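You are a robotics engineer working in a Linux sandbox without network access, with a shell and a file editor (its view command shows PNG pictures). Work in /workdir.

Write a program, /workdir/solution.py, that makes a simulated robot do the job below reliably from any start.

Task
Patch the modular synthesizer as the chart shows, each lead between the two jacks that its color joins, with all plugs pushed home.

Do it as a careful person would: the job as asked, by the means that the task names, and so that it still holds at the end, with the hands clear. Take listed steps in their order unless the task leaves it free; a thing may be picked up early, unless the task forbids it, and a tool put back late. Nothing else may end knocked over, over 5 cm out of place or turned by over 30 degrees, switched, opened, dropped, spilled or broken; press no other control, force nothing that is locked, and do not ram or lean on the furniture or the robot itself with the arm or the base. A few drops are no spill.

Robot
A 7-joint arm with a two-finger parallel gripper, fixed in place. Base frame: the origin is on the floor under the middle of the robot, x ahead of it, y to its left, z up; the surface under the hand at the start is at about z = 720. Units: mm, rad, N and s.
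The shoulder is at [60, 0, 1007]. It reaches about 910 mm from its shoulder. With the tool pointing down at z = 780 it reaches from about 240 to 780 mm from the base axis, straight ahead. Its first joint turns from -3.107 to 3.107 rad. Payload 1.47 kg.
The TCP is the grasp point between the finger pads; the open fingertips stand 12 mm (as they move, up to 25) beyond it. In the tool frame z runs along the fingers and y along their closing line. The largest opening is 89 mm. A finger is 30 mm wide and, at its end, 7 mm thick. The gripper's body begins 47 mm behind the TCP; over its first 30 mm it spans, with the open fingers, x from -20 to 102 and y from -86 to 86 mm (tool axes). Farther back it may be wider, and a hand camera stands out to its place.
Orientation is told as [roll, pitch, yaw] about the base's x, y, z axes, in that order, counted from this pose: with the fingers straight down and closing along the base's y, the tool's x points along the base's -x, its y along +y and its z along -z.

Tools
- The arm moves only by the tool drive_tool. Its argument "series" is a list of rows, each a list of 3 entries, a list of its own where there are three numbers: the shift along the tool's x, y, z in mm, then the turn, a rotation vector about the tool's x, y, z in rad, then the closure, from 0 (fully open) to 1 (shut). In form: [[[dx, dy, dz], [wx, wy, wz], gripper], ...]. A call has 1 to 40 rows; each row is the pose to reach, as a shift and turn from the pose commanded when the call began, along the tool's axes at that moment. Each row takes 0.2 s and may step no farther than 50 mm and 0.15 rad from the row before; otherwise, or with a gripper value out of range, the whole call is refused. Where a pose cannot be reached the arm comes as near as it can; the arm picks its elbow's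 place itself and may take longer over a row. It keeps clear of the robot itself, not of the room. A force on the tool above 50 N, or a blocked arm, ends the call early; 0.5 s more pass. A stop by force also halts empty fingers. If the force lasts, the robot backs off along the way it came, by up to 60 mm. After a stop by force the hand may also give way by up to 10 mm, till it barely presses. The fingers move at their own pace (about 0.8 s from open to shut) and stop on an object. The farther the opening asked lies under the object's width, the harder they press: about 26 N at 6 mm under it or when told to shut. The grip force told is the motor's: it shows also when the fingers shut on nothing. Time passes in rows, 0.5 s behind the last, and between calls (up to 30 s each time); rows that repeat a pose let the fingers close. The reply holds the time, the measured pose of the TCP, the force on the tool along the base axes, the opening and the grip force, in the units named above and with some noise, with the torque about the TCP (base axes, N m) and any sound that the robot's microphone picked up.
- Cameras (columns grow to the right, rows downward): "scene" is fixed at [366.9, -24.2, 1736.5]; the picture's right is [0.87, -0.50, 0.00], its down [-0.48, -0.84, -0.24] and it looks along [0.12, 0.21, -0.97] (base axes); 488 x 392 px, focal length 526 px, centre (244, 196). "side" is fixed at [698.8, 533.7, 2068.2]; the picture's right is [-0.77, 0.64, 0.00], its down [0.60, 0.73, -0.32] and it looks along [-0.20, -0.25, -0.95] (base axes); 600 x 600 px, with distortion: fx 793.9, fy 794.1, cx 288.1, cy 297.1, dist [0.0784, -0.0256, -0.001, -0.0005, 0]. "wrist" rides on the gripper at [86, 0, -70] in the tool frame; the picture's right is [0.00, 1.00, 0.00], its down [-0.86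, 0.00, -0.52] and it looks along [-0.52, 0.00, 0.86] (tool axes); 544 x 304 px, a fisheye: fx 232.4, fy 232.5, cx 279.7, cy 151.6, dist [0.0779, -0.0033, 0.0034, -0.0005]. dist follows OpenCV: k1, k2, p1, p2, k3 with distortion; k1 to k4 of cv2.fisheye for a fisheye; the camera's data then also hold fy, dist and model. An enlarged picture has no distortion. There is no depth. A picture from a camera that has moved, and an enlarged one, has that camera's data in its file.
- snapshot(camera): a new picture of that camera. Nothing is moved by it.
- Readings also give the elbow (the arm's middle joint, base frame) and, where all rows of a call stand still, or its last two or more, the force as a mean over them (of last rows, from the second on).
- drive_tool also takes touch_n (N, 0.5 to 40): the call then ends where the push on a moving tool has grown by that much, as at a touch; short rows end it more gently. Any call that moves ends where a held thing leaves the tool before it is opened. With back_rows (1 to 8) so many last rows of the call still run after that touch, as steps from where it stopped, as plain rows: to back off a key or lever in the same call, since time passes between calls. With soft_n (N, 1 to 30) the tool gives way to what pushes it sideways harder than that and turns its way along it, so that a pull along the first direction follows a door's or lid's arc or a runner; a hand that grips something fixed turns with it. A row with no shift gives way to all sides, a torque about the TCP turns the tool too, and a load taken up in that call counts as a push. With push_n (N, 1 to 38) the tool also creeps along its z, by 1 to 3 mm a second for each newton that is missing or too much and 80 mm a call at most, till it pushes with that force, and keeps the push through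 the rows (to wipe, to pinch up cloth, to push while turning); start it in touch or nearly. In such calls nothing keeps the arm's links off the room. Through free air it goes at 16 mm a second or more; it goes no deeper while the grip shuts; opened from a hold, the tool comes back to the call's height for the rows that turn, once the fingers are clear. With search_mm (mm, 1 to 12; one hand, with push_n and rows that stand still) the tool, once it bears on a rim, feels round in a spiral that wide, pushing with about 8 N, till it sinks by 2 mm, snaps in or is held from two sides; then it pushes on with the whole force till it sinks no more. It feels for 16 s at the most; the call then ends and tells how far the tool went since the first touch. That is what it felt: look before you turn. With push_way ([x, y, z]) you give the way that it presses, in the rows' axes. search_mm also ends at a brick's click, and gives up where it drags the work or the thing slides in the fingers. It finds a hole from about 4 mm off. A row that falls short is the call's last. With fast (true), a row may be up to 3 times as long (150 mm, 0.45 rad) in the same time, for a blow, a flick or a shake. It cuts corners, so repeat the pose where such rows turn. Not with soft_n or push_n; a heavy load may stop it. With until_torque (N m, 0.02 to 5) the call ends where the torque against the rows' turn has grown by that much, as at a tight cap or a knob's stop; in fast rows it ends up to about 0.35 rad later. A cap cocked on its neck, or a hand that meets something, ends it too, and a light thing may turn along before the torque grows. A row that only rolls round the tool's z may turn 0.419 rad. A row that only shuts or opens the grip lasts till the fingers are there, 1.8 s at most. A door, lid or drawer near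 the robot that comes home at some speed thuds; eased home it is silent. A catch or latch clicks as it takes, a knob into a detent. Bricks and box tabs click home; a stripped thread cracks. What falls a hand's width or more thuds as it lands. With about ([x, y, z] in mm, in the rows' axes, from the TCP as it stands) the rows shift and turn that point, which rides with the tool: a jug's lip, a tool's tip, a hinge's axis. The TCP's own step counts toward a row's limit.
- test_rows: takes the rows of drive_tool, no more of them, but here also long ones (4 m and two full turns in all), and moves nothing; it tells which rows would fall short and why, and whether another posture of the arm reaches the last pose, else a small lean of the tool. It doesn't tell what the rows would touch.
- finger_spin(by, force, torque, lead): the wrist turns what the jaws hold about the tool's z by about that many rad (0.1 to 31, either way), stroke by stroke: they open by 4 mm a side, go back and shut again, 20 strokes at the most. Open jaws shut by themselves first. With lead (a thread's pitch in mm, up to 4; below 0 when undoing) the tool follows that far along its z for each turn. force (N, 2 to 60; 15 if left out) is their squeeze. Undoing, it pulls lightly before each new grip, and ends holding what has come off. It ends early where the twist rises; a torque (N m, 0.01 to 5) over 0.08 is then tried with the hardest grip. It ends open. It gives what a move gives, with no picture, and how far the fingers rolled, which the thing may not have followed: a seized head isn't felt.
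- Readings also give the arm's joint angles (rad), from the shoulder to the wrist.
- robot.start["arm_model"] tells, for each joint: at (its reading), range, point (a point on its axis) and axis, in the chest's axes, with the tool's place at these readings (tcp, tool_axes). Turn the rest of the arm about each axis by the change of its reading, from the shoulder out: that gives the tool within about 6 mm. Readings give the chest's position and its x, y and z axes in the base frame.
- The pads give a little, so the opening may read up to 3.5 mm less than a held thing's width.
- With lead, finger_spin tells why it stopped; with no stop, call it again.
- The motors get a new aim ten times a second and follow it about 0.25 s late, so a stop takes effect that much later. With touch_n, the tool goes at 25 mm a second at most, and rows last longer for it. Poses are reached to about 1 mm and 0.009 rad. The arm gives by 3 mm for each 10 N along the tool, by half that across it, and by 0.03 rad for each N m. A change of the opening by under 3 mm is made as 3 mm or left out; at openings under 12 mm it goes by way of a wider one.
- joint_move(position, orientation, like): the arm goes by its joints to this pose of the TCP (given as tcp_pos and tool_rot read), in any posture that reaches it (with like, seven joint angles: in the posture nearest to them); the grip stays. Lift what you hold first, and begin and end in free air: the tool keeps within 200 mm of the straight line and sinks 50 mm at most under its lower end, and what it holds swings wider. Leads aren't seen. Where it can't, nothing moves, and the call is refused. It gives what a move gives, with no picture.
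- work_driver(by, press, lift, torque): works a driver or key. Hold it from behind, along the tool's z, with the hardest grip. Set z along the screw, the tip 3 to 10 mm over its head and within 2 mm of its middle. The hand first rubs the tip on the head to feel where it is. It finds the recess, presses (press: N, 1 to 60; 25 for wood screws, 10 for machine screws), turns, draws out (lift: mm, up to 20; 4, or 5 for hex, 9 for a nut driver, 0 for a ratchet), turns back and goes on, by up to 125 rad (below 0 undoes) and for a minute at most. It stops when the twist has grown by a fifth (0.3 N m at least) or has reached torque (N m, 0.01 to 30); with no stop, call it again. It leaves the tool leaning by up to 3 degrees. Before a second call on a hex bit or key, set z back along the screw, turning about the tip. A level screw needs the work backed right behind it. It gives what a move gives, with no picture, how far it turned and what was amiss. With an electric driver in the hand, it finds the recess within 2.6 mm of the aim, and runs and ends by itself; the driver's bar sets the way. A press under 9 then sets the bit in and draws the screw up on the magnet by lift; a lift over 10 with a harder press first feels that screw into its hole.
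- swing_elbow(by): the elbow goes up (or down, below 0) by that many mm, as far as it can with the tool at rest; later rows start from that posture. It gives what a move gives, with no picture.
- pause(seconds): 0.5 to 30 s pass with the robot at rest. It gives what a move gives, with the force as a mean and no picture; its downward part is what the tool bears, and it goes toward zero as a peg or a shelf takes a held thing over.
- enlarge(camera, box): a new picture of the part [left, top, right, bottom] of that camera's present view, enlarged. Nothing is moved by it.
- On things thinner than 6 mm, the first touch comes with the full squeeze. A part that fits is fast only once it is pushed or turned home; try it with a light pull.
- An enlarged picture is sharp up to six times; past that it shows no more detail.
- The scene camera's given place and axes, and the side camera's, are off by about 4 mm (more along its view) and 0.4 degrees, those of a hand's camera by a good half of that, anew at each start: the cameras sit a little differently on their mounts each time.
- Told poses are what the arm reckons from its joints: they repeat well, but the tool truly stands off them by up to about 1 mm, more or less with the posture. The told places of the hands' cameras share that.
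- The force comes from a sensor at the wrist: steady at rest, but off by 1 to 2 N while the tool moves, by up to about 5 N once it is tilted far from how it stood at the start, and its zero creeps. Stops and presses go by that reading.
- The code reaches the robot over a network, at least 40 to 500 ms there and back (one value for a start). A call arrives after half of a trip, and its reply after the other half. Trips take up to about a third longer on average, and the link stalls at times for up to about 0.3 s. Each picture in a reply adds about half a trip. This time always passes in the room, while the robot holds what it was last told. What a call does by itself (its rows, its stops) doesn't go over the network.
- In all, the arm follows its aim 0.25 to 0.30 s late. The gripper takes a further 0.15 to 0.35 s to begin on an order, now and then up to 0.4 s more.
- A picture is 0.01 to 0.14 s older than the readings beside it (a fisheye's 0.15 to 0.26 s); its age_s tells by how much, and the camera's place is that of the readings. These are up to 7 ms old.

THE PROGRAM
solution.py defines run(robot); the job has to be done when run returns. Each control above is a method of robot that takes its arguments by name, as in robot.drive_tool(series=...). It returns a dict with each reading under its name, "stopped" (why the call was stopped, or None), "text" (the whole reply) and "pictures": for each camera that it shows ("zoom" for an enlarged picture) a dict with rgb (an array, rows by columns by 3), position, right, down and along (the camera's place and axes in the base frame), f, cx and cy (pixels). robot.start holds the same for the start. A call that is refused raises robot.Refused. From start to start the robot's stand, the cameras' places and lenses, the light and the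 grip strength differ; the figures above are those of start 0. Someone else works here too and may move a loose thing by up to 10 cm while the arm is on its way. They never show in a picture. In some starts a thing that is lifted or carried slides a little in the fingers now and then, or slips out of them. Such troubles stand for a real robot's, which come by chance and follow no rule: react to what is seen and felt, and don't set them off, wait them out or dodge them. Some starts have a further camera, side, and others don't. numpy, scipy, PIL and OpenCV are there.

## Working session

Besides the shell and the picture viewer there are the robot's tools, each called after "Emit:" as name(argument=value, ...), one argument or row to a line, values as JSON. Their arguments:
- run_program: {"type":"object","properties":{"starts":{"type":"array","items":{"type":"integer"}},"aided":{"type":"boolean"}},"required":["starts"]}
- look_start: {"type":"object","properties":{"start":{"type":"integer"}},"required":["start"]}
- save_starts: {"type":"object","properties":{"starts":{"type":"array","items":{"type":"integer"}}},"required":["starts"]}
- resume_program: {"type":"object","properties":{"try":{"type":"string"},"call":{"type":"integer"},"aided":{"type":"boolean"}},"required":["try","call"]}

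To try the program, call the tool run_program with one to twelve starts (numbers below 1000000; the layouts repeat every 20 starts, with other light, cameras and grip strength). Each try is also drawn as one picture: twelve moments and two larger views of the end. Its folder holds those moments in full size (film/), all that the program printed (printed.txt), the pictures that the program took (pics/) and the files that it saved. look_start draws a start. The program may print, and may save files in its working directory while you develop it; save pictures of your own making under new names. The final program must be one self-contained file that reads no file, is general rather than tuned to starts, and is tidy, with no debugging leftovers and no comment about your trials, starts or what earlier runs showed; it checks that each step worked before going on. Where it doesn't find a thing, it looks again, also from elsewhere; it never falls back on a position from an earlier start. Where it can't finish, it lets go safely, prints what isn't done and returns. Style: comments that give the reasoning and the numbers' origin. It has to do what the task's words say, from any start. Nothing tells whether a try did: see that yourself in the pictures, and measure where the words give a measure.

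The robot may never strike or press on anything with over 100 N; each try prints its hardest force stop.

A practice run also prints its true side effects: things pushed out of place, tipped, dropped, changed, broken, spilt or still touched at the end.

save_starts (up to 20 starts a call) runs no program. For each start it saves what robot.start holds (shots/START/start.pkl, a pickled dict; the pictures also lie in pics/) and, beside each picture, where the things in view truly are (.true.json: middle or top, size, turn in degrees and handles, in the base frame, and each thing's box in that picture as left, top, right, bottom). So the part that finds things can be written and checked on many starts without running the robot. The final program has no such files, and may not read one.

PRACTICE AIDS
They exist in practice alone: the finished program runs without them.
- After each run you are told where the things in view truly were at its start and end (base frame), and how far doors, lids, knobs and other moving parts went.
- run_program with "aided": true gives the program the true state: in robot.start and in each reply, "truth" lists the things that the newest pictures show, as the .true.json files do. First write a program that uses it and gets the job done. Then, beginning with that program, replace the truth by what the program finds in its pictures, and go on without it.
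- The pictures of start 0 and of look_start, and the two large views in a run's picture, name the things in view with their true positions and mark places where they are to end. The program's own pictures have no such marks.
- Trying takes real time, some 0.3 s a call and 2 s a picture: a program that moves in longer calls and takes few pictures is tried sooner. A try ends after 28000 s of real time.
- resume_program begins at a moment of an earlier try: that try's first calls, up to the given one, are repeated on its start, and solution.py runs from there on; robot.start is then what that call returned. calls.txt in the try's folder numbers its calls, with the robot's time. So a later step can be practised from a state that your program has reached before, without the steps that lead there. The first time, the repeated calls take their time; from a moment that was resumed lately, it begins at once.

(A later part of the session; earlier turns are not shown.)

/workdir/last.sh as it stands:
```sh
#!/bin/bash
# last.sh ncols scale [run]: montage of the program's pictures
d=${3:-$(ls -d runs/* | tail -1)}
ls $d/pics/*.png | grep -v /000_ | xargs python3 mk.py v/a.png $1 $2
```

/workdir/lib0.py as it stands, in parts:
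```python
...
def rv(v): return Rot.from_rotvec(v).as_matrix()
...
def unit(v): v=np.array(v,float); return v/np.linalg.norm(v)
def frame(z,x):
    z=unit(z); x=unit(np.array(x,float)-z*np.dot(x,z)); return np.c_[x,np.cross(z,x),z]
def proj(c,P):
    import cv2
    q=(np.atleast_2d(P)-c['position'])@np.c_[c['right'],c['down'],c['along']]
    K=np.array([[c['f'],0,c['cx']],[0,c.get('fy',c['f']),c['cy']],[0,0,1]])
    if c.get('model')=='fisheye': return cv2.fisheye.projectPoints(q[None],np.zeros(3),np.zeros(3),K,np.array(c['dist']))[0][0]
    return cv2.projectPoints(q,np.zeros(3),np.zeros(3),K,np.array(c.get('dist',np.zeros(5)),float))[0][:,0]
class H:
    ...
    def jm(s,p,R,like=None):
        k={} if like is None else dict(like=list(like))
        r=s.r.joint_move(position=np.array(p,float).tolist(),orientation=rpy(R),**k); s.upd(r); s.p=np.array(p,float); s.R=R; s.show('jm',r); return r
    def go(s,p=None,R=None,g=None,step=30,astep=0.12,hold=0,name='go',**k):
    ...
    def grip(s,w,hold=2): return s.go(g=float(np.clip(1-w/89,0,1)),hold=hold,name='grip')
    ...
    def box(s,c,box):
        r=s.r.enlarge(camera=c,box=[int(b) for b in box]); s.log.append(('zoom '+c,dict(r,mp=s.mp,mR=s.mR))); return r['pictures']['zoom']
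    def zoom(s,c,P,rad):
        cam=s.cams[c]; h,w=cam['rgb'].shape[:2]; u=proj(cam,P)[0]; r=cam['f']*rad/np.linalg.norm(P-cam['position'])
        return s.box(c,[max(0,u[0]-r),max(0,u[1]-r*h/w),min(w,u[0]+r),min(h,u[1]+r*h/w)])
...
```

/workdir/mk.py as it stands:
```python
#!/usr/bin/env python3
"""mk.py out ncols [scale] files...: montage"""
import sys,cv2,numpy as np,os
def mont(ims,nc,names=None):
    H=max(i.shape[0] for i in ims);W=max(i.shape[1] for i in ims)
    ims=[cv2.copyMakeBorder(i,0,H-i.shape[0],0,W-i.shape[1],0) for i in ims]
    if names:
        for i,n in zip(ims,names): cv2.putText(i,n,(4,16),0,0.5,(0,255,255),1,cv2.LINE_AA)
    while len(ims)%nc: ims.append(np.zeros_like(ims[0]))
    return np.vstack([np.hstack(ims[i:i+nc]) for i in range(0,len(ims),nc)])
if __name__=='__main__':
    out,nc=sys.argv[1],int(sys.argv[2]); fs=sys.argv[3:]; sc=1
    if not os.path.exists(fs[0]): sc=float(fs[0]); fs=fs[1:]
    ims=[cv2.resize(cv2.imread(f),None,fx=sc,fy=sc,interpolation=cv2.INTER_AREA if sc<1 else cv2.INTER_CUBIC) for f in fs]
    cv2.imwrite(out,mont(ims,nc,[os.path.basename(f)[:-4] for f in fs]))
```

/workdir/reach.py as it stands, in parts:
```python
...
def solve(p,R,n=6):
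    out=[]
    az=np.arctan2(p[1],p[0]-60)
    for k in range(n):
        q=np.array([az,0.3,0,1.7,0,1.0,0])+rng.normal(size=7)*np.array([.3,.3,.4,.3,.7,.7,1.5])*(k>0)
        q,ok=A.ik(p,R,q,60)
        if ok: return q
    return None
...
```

View /workdir/v/a.png

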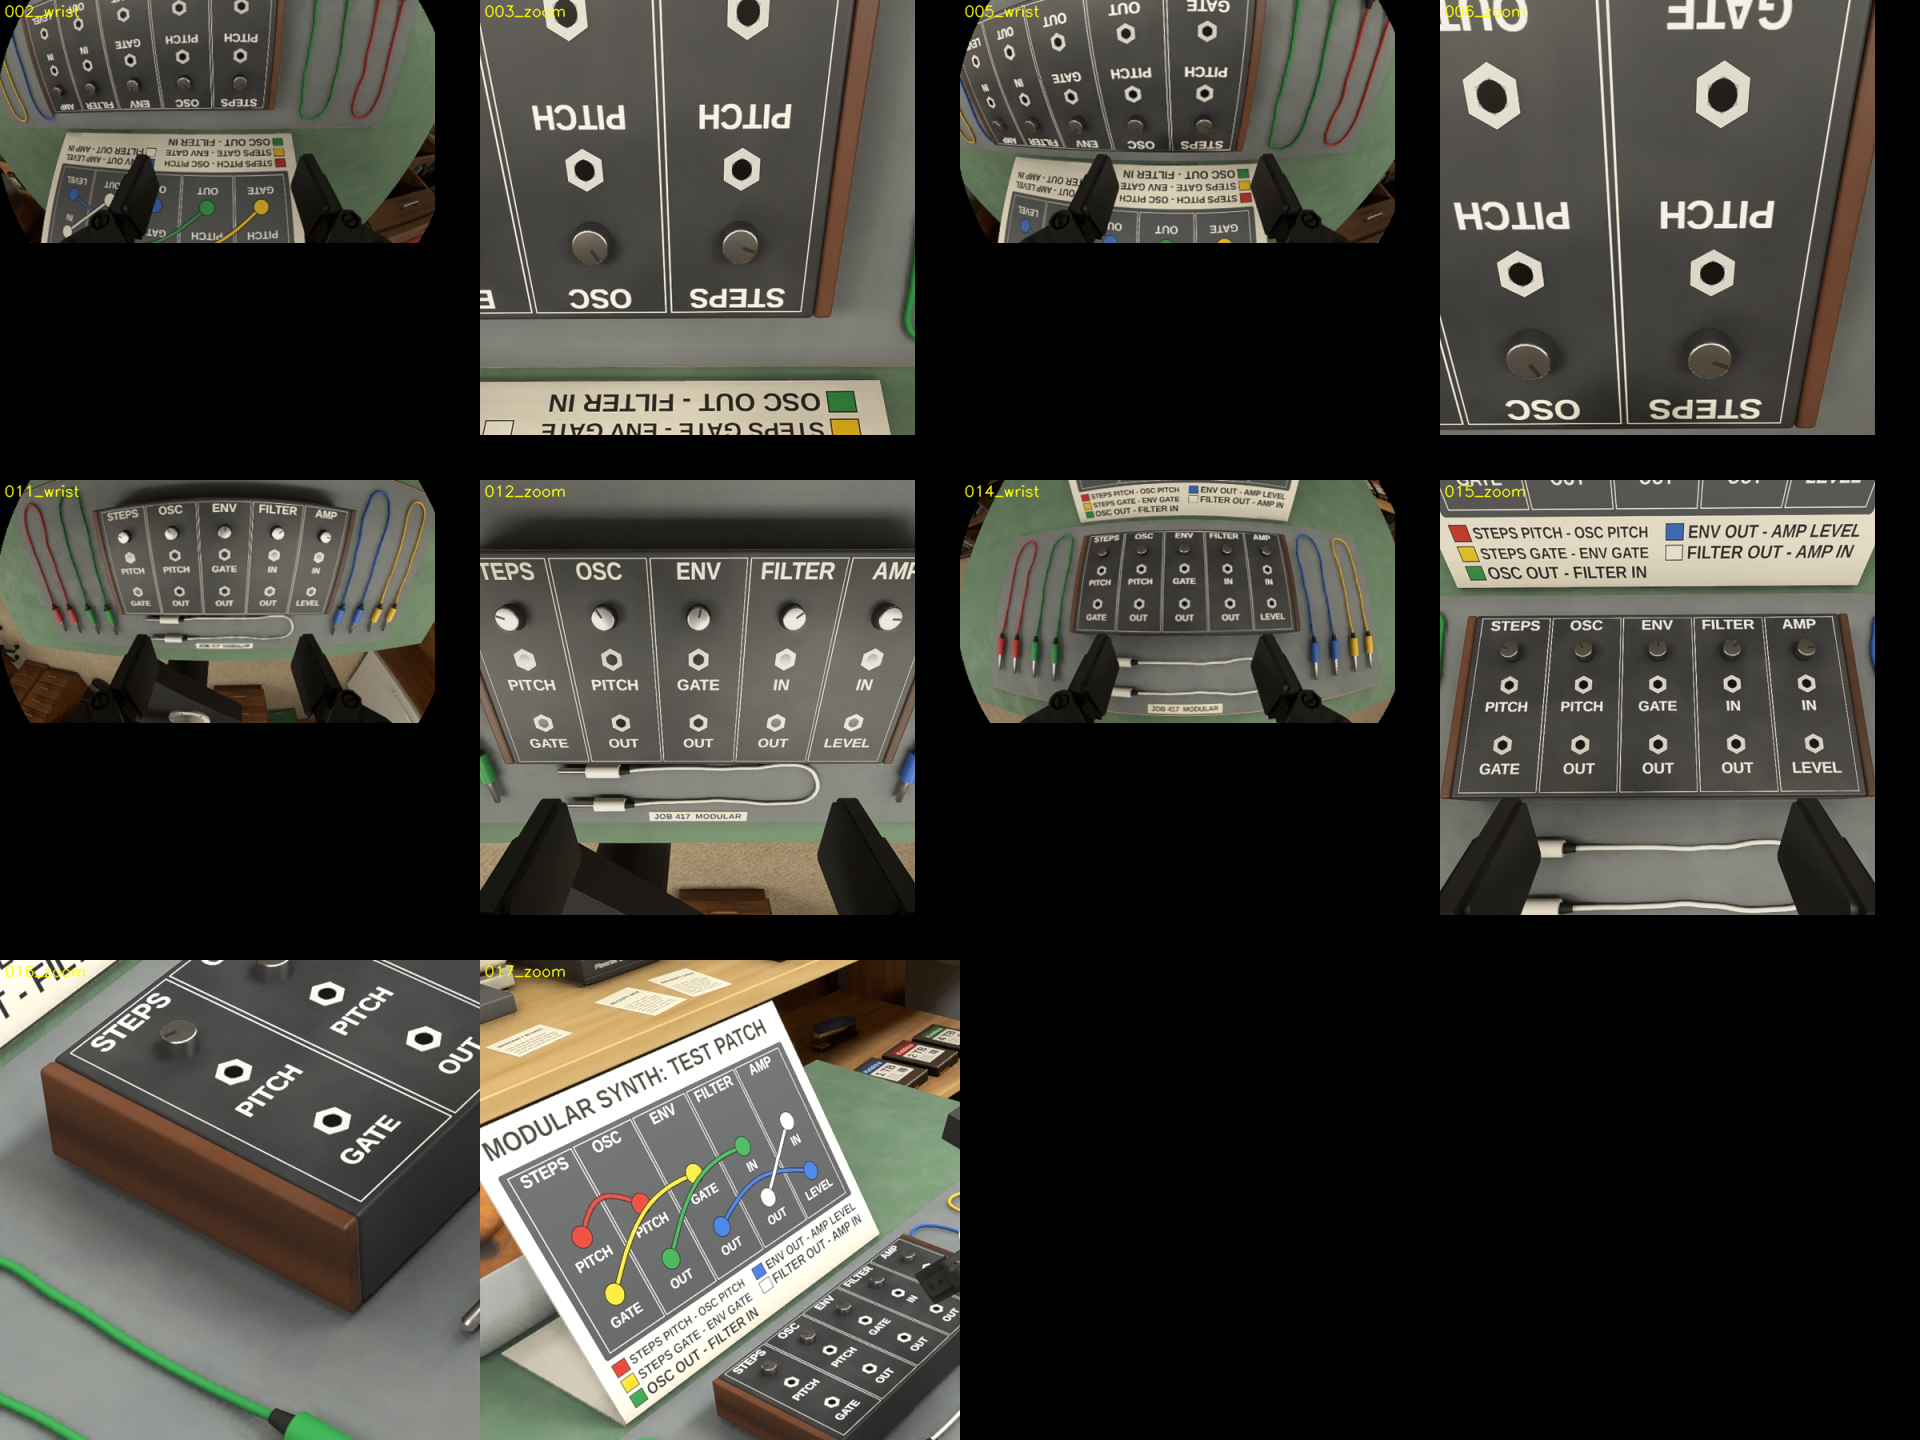

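```bash
cd /workdir; cat > m1.py <<'E'
import pickle,numpy as np,cv2
from lib0 import *
from scipy.optimize import least_squares
log=pickle.load(open('runs/006_start6/log.pkl','rb'))
zs=[r['pictures']['zoom'] for n,r in log if n.startswith('zoom')]
C=np.array([488,276,0.])
def ray(c,u): return unit(c['along']+c['right']*(u[0]-c['cx'])/c['f']+c['down']*(u[1]-c['cy'])/c['f'])
def hit(c,u,z):
    d=ray(c,u); return c['position']+d*(z-c['position'][2])/d[2]
obs=[]
for k,c in enumerate(zs[:4]):
    g=cv2.cvtColor(c['rgb'],cv2.COLOR_RGB2GRAY)
    m=(g>130).astype(np.uint8)
    cs,_=cv2.findContours(m,cv2.RETR_EXTERNAL,cv2.CHAIN_APPROX_NONE)
    for q in cs:
        if len(q)<30: continue
        w=np.array([hit(c,u,776) for u in q[:,0]]); w=np.c_[(w-C)@X,(w-C)@Y].astype(np.float32)
        a=cv2.contourArea(w); M=cv2.moments(w)
        if a<50: continue
        ce=np.array([M['m10'],M['m01']])/M['m00']; r=np.linalg.norm(w-ce,axis=1)
        if 5<r.min() and r.max()<9.5 and ce[1]<25:
            print(k,np.round(ce,1),round(a),r.min().round(1),r.max().round(1))
            obs.append((k,int(round(ce[0]/60)),int(ce[1]>-20),proj(c,C+ce[0]*X+ce[1]*Y+776*Z)[0]))
def res(v):
    out=[]
    for k,i,j,u in obs:
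        c=dict(zs[k]); B=np.c_[c['right'],c['down'],c['along']]
        c['position']=c['position']+B@v[6:9]; B=B@rv(v[9:12]); c['right'],c['down'],c['along']=B.T
        P=C+rv([0,0,v[5]])@((v[0]+i*v[3])*X+(v[1]+j*v[4])*Y)+v[2]*Z
        out+=list(proj(c,P)[0]-u)
    return np.r_[out,v[6:9]/10]
s=least_squares(res,[0,-40,776,60,44,0,0,0,0,0,0,0]); print(s.x.round(4),np.abs(s.fun).max())
# chart: side zoom only gives rays; use start pictures of start 6
E
python3 m1.py
cat > m2.py <<'E'
import pickle,numpy as np,cv2
from lib0 import *
def ray(c,u):
    K=np.array([[c['f'],0,c['cx']],[0,c.get('fy',c['f']),c['cy']],[0,0,1]])
    u=np.array(u,float).reshape(1,1,2)
    n=(cv2.fisheye.undistortPoints(u,K,np.array(c['dist'])) if c.get('model')=='fisheye' else cv2.undistortPoints(u,K,np.array(c.get('dist',np.zeros(5)),float)))[0,0]
    return unit(c['along']+c['right']*n[0]+c['down']*n[1])
def tri(obs):
    A=np.zeros((3,3));b=np.zeros(3)
    for c,u in obs:
        d=ray(c,u);M=np.eye(3)-np.outer(d,d);A+=M;b+=M@c['position']
    return np.linalg.solve(A,b)
st=pickle.load(open('shots/7/start.pkl','rb'))['pictures']
C=np.array([417,417,0.])
a,b=st['scene'],st['side']
cv2.imwrite('v/a.png',np.hstack([cv2.resize(a['rgb'][150:390,260:480,::-1],None,fx=4,fy=4,interpolation=cv2.INTER_CUBIC),cv2.resize(b['rgb'][50:370,300:600,::-1],None,fx=3,fy=3,interpolation=cv2.INTER_CUBIC)]))
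E
python3 m2.py
```

```text
0 [-56.4  12.6] 157 6.6 7.9
0 [-116.8   12.3] 157 6.6 7.8
1 [-56.1  14.5] 161 6.7 8.0
1 [-117.2   14.3] 161 6.7 7.9
1 [-55.9 -36. ] 163 6.8 8.0
1 [-117.   -36.2] 163 6.8 8.0
2 [-118.7  -38.8] 154 6.4 7.8
2 [121.2 -38. ] 157 6.3 7.8
2 [-119.    10.7] 155 6.4 7.8
2 [121.3  11.5] 157 6.4 7.9
3 [-58.4 -35. ] 149 6.2 7.7
3 [-118.   -35.3] 150 6.3 7.7
3 [ 61.1 -34.6] 149 6.4 7.8
3 [  1.4 -34.8] 148 6.3 7.7
3 [121.  -34.3] 149 6.3 7.8
3 [-58.6  14.4] 146 6.3 7.7
3 [-118.4   14.2] 149 6.3 7.6
3 [60.9 15. ] 151 6.2 7.7
3 [ 1.2 14.8] 149 6.4 7.8
3 [121.   15.4] 153 6.4 7.8
[ 4.461000e-01 -3.586020e+01  7.808405e+02  5.797720e+01  4.791550e+01
  0.000000e+00 -8.635000e-01 -1.642000e+00  2.334900e+00 -7.000000e-03
 -2.000000e-04  3.900000e-03] 0.30543663973014645
```

View /workdir/v/a.png

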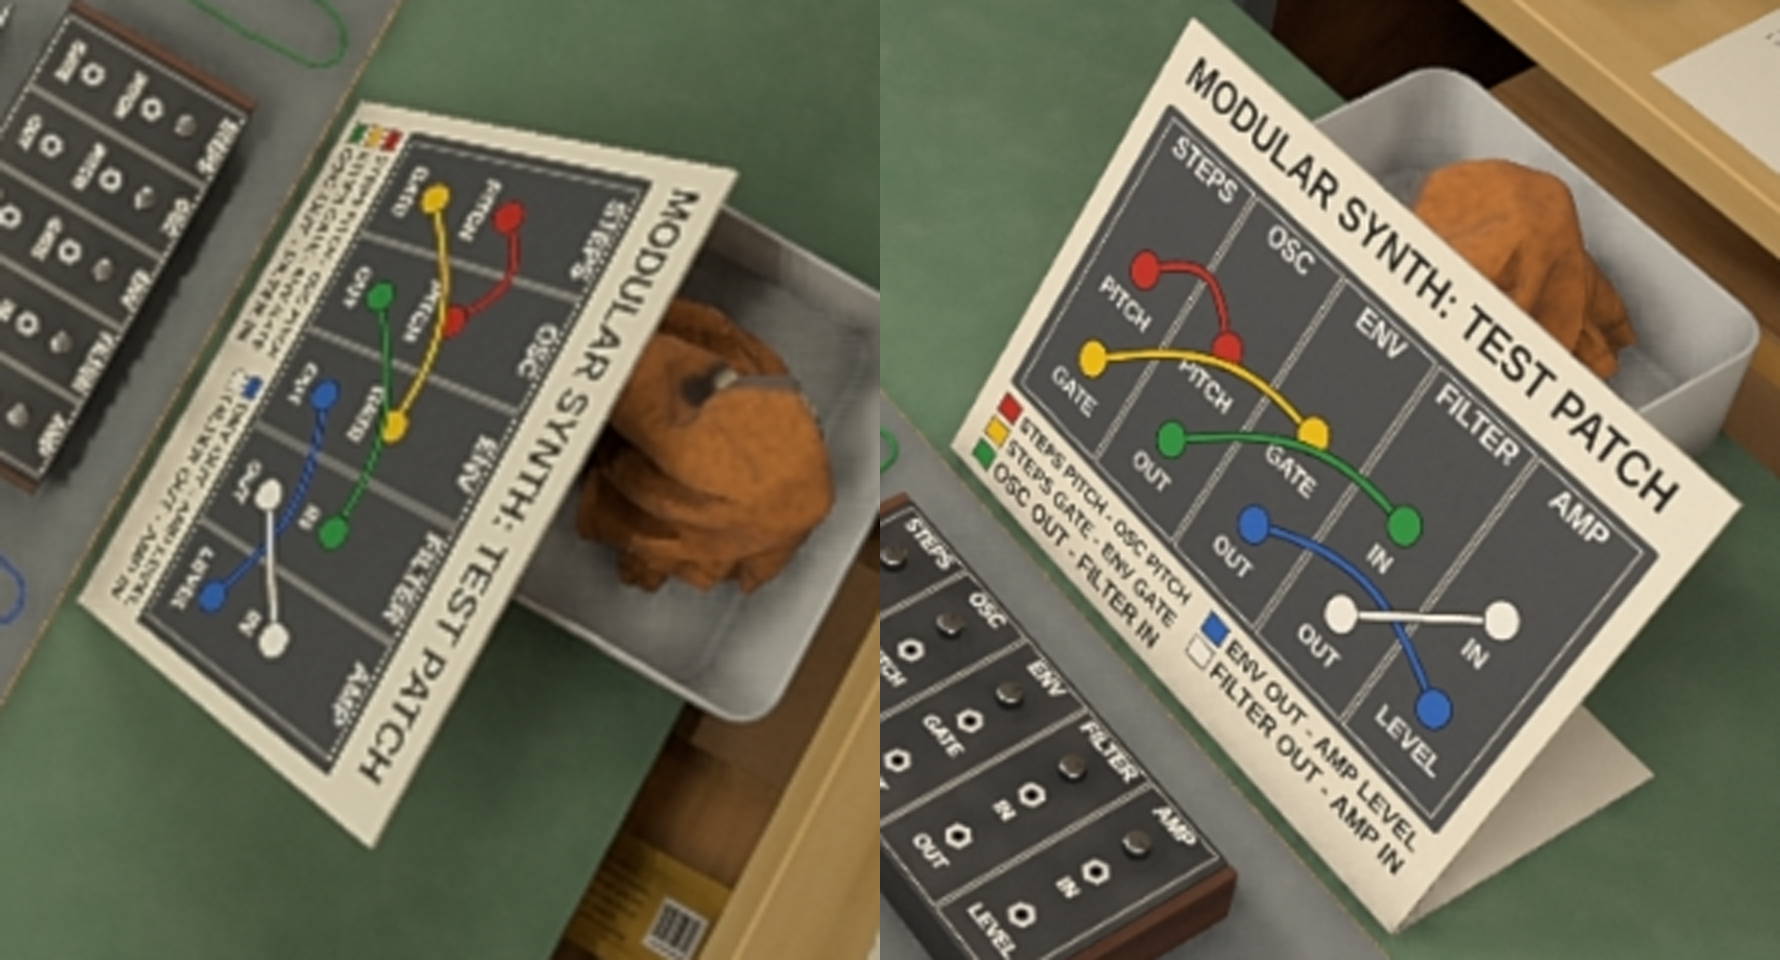

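```bash
cd /workdir; cat >> m2.py <<'E'
pts={'bl':((362,100),(950,443)),'tl':((738,172),(1193,17)),'tr':((373,850),(1742,505)),'br':((79,600),(1395,932)),'u0':((509,216),(1145,271)),'l0':((435,198),(1093,358)),'u4':((273,641),(1501,620)),'l4':((212,596),(1434,708)),'l1':((380,296),(1171,440)),'u3':((332,532),(1404,526))}
for k,(u,v) in pts.items():
    P=tri([(a,(260+(u[0]+.5)/4-.5,150+(u[1]+.5)/4-.5)),(b,(300+(v[0]-880+.5)/3-.5,50+(v[1]+.5)/3-.5))])-C
    print(k,np.round([P@X,P@Y,P[2]]))
# mat and table corners
for k,u,z in (('mat',(110,213),730),('mat',(541,454),730),('mat',(366,568),730),('mat',(143,143),730),('tab',(70,190),720),('tab',(330,600),720),('tab',(363,16),720)):
    d=ray(b,u);P=b['position']+d*(z-b['position'][2])/d[2]-C; print(k,np.round([P@X,P@Y]))
E
python3 m2.py
cat > e1.py <<'E'
def body(h):
    C=np.array([488,276,0.])
    P=lambda x,y,z: C+x*X+y*Y+z*Z
    # green inner plug, camera on the tip side
    R=frame(-Z,-Y)
    h.grip(28)
    h.jm(P(-212,-106,790),R,like=[0.9,0.3,0,2.0,0,1.0,-2.9])
    h.go(P(-212,-106,756.5),hold=1)
    h.grip(0)
    h.go(P(-212,-106,780))
    # turn so that the tip points away from the robot
    yaw=np.radians(-150); Rz=rv([0,0,yaw]); a=Rz@(-Y)
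    S=P(-240,-130,780)
    h.go(S,Rz@R); h.go(S-23.5*Z,hold=1)
    h.zoom('side',S-30*Z,150)
    h.grip(19)
    h.box('wrist',[200,60,360,220])
    th=np.radians(30)
    B=S.copy(); B[2]=737   # point on the plug's axis, 20 mm from the barrel's pin end
    def pose(th):
        z=np.cos(th)*a-np.sin(th)*Z; Rr=frame(z,a if th>1 else Z)
        corner=B-5.5*Z - a*(15*np.sin(th)**6+3)
        return corner-Rr@np.array([-15,0,25.]),Rr
    for t in (80,70,60,45,30):
        h.go(*pose(np.radians(t)))
    h.go(hold=1)
    h.zoom('side',S-30*Z,150);h.box('wrist',[200,60,360,220])
    h.grip(0)
    h.box('wrist',[200,60,360,220])
    h.go(h.p+100*Z,hold=1)
    h.box('wrist',[200,60,360,220]);h.zoom('side',S+60*Z,100)
E
cat lib0.py e1.py > solution.py
```

```text
bl [-218.  144.  724.]
tl [-216.  296.  982.]
tr [206. 297. 983.]
br [205. 146. 724.]
u0 [-159.  233.  871.]
l0 [-157.  201.  820.]
u4 [146. 231. 877.]
l4 [146. 200. 822.]
l1 [-81. 201. 819.]
u3 [ 71. 231. 876.]
mat [-393. -209.]
mat [389. 126.]
mat [ 384. -194.]
mat [-520.  -76.]
tab [-493. -244.]
tab [ 390. -258.]
tab [-615.  524.]
```

Emit:
run_program(
  starts=[6],
)

```text
start 6: the program ran to its end; ended at 34 s after 23 calls; force stops 1, the hardest at 56 N; side effects: ps green lead b is still touched; picture: runs/007_start6/film.png
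truly, at the start (base frame, mm): red patch lead middle [268.0, 522.0, 732.0]; red patch plug middle [155.0, 441.0, 737.0], turned -45.0 degrees; red patch plug middle [186.0, 409.0, 737.0], turned -45.0 degrees; yellow patch lead middle [734.0, 55.0, 732.0]; yellow patch plug middle [621.0, -26.0, 737.0], turned -45.0 degrees; yellow patch plug middle [653.0, -58.0, 737.0], turned -45.0 degrees; green patch lead middle [335.0, 455.0, 732.0]; green patch plug middle [222.0, 374.0, 737.0], turned -45.0 degrees; green patch plug middle [254.0, 342.0, 737.0], turned -45.0 degrees; blue patch lead middle [667.0, 122.0, 732.0]; blue patch plug middle [554.0, 41.0, 737.0], turned -45.0 degrees; blue patch plug middle [586.0, 10.0, 737.0], turned -45.0 degrees; white patch lead middle [415.0, 156.0, 732.0]; white patch plug middle [302.0, 237.0, 737.0], turned -145.0 degrees; white patch plug middle [334.0, 269.0, 737.0], turned 62.0 degrees; modular synthesizer case middle [488.0, 276.0, 759.0], turned -45.0 degrees
truly, at the end (base frame, mm): red patch lead middle [268.0, 522.0, 732.0]; red patch plug middle [155.0, 441.0, 737.0], turned -45.0 degrees; red patch plug middle [186.0, 409.0, 737.0], turned -45.0 degrees; yellow patch lead middle [734.0, 55.0, 732.0]; yellow patch plug middle [621.0, -26.0, 737.0], turned -45.0 degrees; yellow patch plug middle [653.0, -58.0, 737.0], turned -45.0 degrees; green patch lead middle [309.0, 373.0, 752.0]; green patch plug middle [219.0, 375.0, 737.0], turned -41.0 degrees; green patch plug middle [231.0, 369.0, 842.0], turned 162.0 degrees; blue patch lead middle [667.0, 122.0, 732.0]; blue patch plug middle [554.0, 41.0, 737.0], turned -45.0 degrees; blue patch plug middle [586.0, 9.0, 737.0], turned -45.0 degrees; white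 patch lead middle [415.0, 156.0, 732.0]; white patch plug middle [302.0, 237.0, 737.0], turned -147.0 degrees; white patch plug middle [334.0, 269.0, 737.0], turned 60.0 degrees; modular job board middle [467.0, 254.0, 725.0], turned -45.0 degrees
w 2': 'the force on the tool passed its limit at 56 N (the readings are from after the stop); the commanded pose is now the measured one'}
[9] grip: t=17.9 p=[226.1, 353.5, 768.6] rot=[-0.002, 0.005, -1.827] F=[0.4, -0.2, 0.1] T=[0.04, 0.06, 0.0] w=18.3 gf=0.0 q=[0.815, 0.152, 0.302, 2.545, -0.096, 0.45, -0.113] stop=None {'mean force': [0.24, -0.01, 0.51], 'stops so far': '1, the hardest at 56 N'}
[11] go: t=19.8 p=[225.8, 348.6, 762.3] rot=[-0.004, 0.183, -1.838] F=[1.0, -3.5, 10.2] T=[0.12, 0.03, 0.0] w=20.9 gf=3.1 q=[0.759, 0.122, 0.344, 2.705, -0.002, 0.141, -0.206] stop=None {'stops so far': '1, the hardest at 56 N'}
[12] go: t=21.8 p=[226.0, 347.3, 761.7] rot=[0.003, 0.341, -1.838] F=[0.5, -0.3, 2.2] T=[0.07, -0.05, -0.03] w=19.1 gf=0.0 q=[0.538, 0.154, 0.574, 2.815, 0.122, -0.136, -0.333] stop=stopped in row 2: the held thing left the tool; the commanded pose is now the measured one {'stops so far': '1, the hardest at 56 N', 'stopped in row 2': 'the held thing left the tool; the commanded pose is now the measured one'}
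[13] go: t=23.0 p=[223.8, 345.1, 760.5] rot=[-0.003, 0.516, -1.836] F=[-0.1, 0.0, -0.1] T=[0.02, -0.02, 0.01] w=19.1 gf=0.1 q=[0.393, 0.281, 0.651, 2.909, 0.017, -0.487, -0.34] stop=None {'stops so far': '1, the hardest at 56 N'}
[14] go: t=24.4 p=[223.4, 342.6, 759.3] rot=[-0.002, 0.78, -1.829] F=[-0.1, 0.2, -0.4] T=[0.02, -0.02, 0.01] w=19.1 gf=0.1 q=[0.393, 0.616, 0.538, 2.948, -0.11, -1.037, -0.487] stop=None {'stops so far': '1, the hardest at 56 N'}
[15] go: t=25.9 p=[221.8, 336.7, 756.7] rot=[0.007, 1.042, -1.824] F=[0.0, -0.1, -0.8] T=[0.12, -0.03, 0.02] w=19.1 gf=0.1 q=[0.396, 1.002, 0.393, 2.875, -0.368, -1.497, -0.651] stop=None {'stops so far': '1, the hardest at 56 N'}
[16] go: t=27.1 p=[221.9, 336.8, 756.8] rot=[0.009, 1.044, -1.824] F=[-0.2, -0.1, -0.8] T=[0.12, -0.04, 0.0] w=19.1 gf=0.1 q=[0.396, 1.004, 0.393, 2.875, -0.368, -1.497, -0.653] stop=None {'mean force': [-0.14, -0.07, -0.8], 'stops so far': '1, the hardest at 56 N'}
[19] grip: t=30.2 p=[221.9, 336.8, 756.8] rot=[0.009, 1.044, -1.822] F=[-0.1, -0.2, -0.7] T=[0.1, -0.04, 0.01] w=13.9 gf=27.9 q=[0.396, 1.002, 0.393, 2.875, -0.368, -1.497, -0.653] stop=None {'mean force': [-0.1, -0.1, -0.78], 'stops so far': '1, the hardest at 56 N'}
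[21] go: t=32.5 p=[222.0, 337.3, 856.1] rot=[-0.005, 1.046, -1.836] F=[2.1, 0.0, -3.4] T=[0.14, -0.11, 0.03] w=13.9 gf=28.0 q=[0.241, 0.4, 0.593, 3.089, -0.333, -1.216, -0.344] stop=None {'stops so far': '1, the hardest at 56 N'}
```

```bash
cd /workdir; ./last.sh 4 0.8
```

```text
(no output)
```

View /workdir/v/a.png

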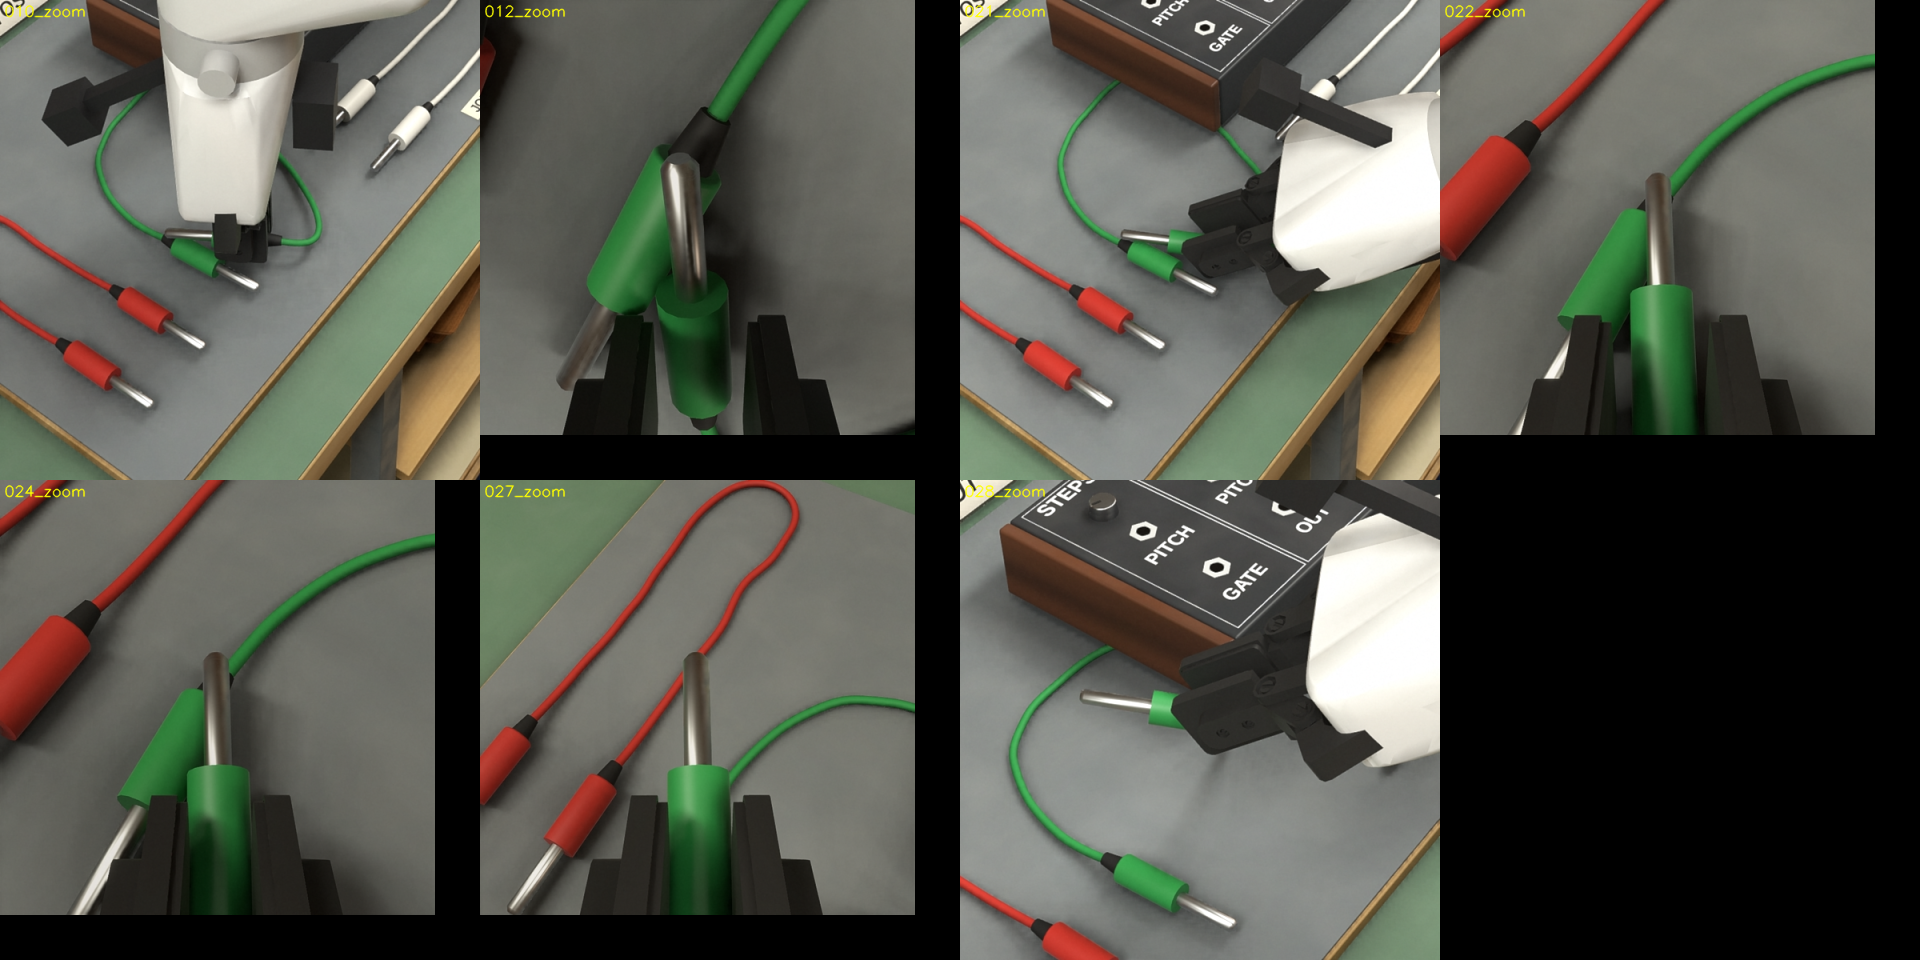

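```bash
cd /workdir; cat > m3.py <<'E'
import pickle,numpy as np,cv2
from lib0 import *
log=pickle.load(open('runs/005_start6/log.pkl','rb'))
zs=[r for n,r in log if n.startswith('zoom wrist')]
log=pickle.load(open('runs/007_start6/log.pkl','rb'))
zs+=[r for n,r in log if n.startswith('zoom wrist')]
import json
l2=pickle.load(open('runs/002_start0/log.pkl','rb'))
ims=[l2[7][1]['pictures']['zoom']['rgb'][100:420,80:240],l2[5][1]['pictures']['zoom']['rgb'][60:180,90:400].transpose(1,0,2)]
ims=[cv2.resize(i[:,:,::-1],None,fx=4,fy=4,interpolation=cv2.INTER_CUBIC) for i in ims]+[cv2.resize(zs[-1]['pictures']['zoom']['rgb'][190:500,190:350,::-1],None,fx=4,fy=4,interpolation=cv2.INTER_CUBIC)]
from mk import mont
cv2.imwrite('v/a.png',mont(ims,3))
for r in zs:
    c=r['pictures']['zoom']; print((r['mR'].T@(c['position']-r['mp'])).round(2),(r['mR'].T@c['along']).round(4),(r['mR'].T@c['right']).round(4),c['f'],c['cx'],c['cy'])
c=l2[7][1]['pictures']['zoom']; print('mm/px',np.dot(np.array([653,-58,737])-c['position'],c['along'])/c['f'])
E
python3 m3.py
```

```text
[ 85.77  -0.76 -70.43] [-5.164e-01  2.000e-04  8.564e-01] [-4.e-04  1.e+00 -5.e-04] 733.9 270.7 313.4
[ 85.42  -0.54 -70.03] [-5.160e-01 -5.000e-04  8.566e-01] [-4.e-04  1.e+00  3.e-04] 733.9 270.7 313.4
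[ 85.33   0.65 -70.48] [-5.186e-01 -5.000e-04  8.550e-01] [-1.e-03  1.e+00 -1.e-04] 733.9 270.7 313.4
[ 85.57   0.51 -70.47] [-5.186e-01 -6.000e-04  8.550e-01] [5.e-04 1.e+00 9.e-04] 733.9 270.7 313.4
[ 85.57   0.48 -70.47] [-5.188e-01  4.000e-04  8.549e-01] [-4.e-04  1.e+00 -7.e-04] 733.9 270.7 313.4
[ 85.9    0.4  -70.57] [-5.179e-01  3.000e-04  8.555e-01] [ 3.e-04  1.e+00 -1.e-04] 733.9 270.7 313.4
mm/px 0.2968056896262778
```

View /workdir/v/a.png

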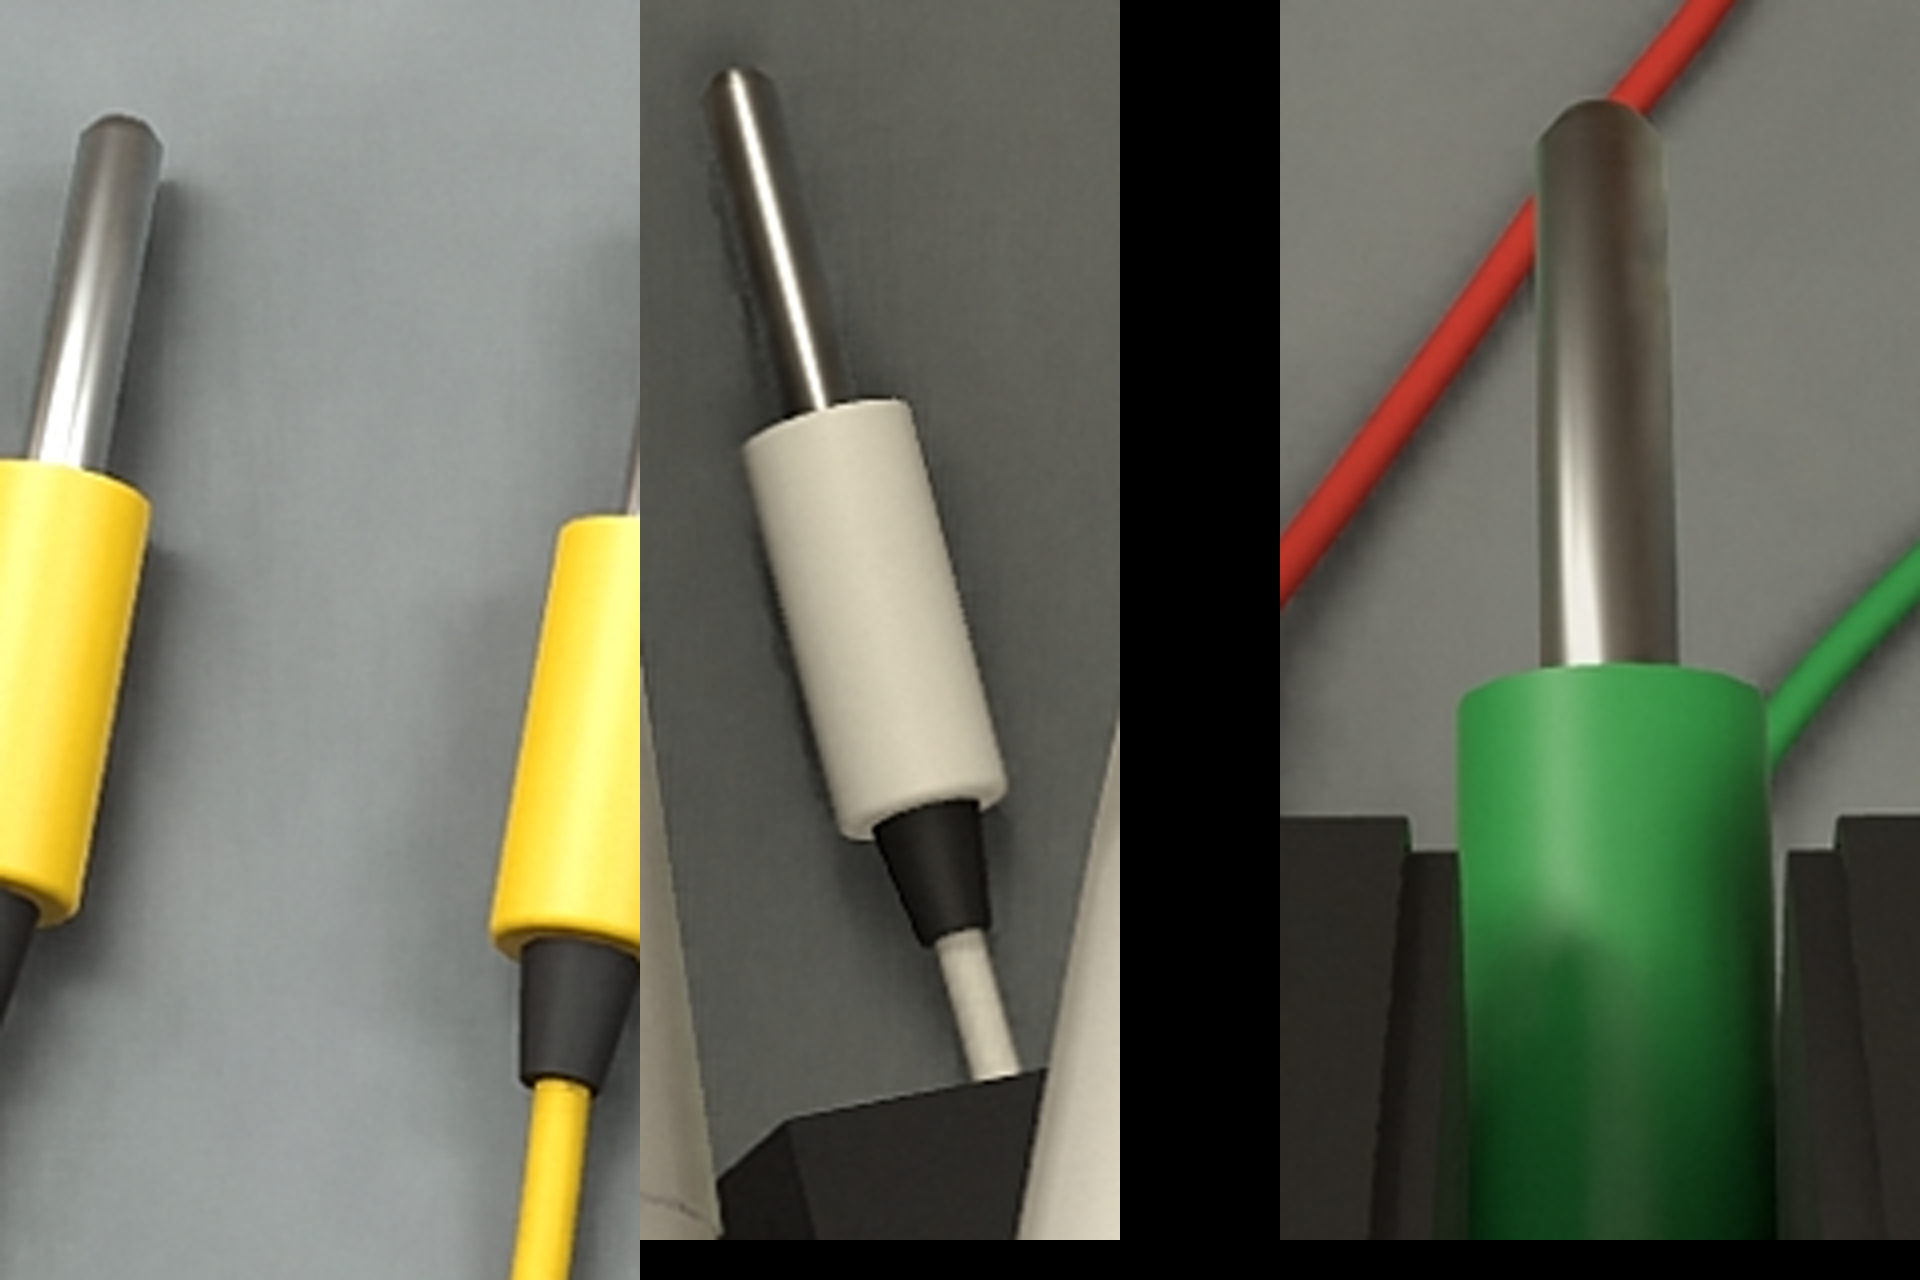

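```bash
cd /workdir; cat > m3.py <<'E'
import pickle,numpy as np,cv2
from lib0 import *
log=pickle.load(open('runs/007_start6/log.pkl','rb'))
r=[r for n,r in log if n.startswith('zoom wrist')][-2]; c=r['pictures']['zoom']
def ray(c,u): return unit(c['along']+c['right']*(u[0]-c['cx'])/c['f']+c['down']*(u[1]-c['cy'])/c['f'])
def hit(c,u,z):
    d=ray(c,u); return c['position']+d*(z-c['position'][2])/d[2]
B=np.c_[c['right'],c['down'],c['along']]
c=dict(c); c['position']=c['position']+B@[-0.86,-1.64,2.33]; B=B@rv([-.007,-.0002,.0039]); c['right'],c['down'],c['along']=B.T
t=hit(c,(270,219),737); b=hit(c,(273,366),737)
print(r['mR'].T@(t-r['mp']),r['mR'].T@(b-r['mp']),np.linalg.norm(t-b))
E
python3 m3.py; cat runs/007_start6/calls.txt | tail -5
```

```text
[21.04311442 -0.40473944 75.56158774] [3.89513172e+00 4.02244997e-02 4.60813401e+01] 34.1077162219952
19 30.2 s drive_tool
20 30.5 s enlarge
21 32.5 s drive_tool
22 32.8 s enlarge
23 33.2 s enlarge
```

```bash
cd /workdir; cat > e1.py <<'E'
def body(h):
    C=np.array([488,276,0.])
    P=lambda x,y,z: C+x*X+y*Y+z*Z
    a=-X
    end=P(-112,-159,737)   # barrel's pin end
    def pose(th,s=20):
        z=np.cos(th)*a-np.sin(th)*Z; Rr=frame(z,a if th>1 else Z)
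        corner=end-5.7*Z - a*(s+15*np.sin(th)**6)
        return corner-Rr@np.array([-15,0,25.]),Rr
    h.grip(28)
    p,R=pose(np.radians(30))
    h.jm(p+60*Z,R,like=[0.3,0.3,0,2.0,-1,1.0,-1])
    h.box('wrist',[200,60,360,220])
    h.go(p+10*Z); h.go(p,hold=2,step=5)
    h.box('wrist',[200,60,360,220])
    h.grip(0)
    h.box('wrist',[200,60,360,220])
    tip=R.T@(end+28*a-h.mp); ax=R.T@a
    print(tip,ax)
    h.go(p+110*Z)
    d=rv([0,0,np.radians(-35)])@(-Y)
    Ri=frame(-np.cos(np.pi/6)*Z-0.5*d,d)
    J=P(116+.4,12,780)
    h.go(J+50*Z-Ri@tip,Ri,hold=1)
    h.box('wrist',[200,60,360,220]);h.zoom('side',J+30*Z,120)
    h.go(J+6*Z-Ri@tip,Ri,hold=2)
    h.box('wrist',[230,60,330,160]);h.zoom('side',J+30*Z,120)
    for k in range(18):
        h.go(h.p-2*Z,hold=2,name=f'tip {4-2*k}')
        if h.last['wrist_force'][2]>35: break
    h.box('wrist',[200,60,360,220]);h.zoom('side',J+30*Z,100)
E
cat lib0.py e1.py > solution.py
```

```text
(no output)
```

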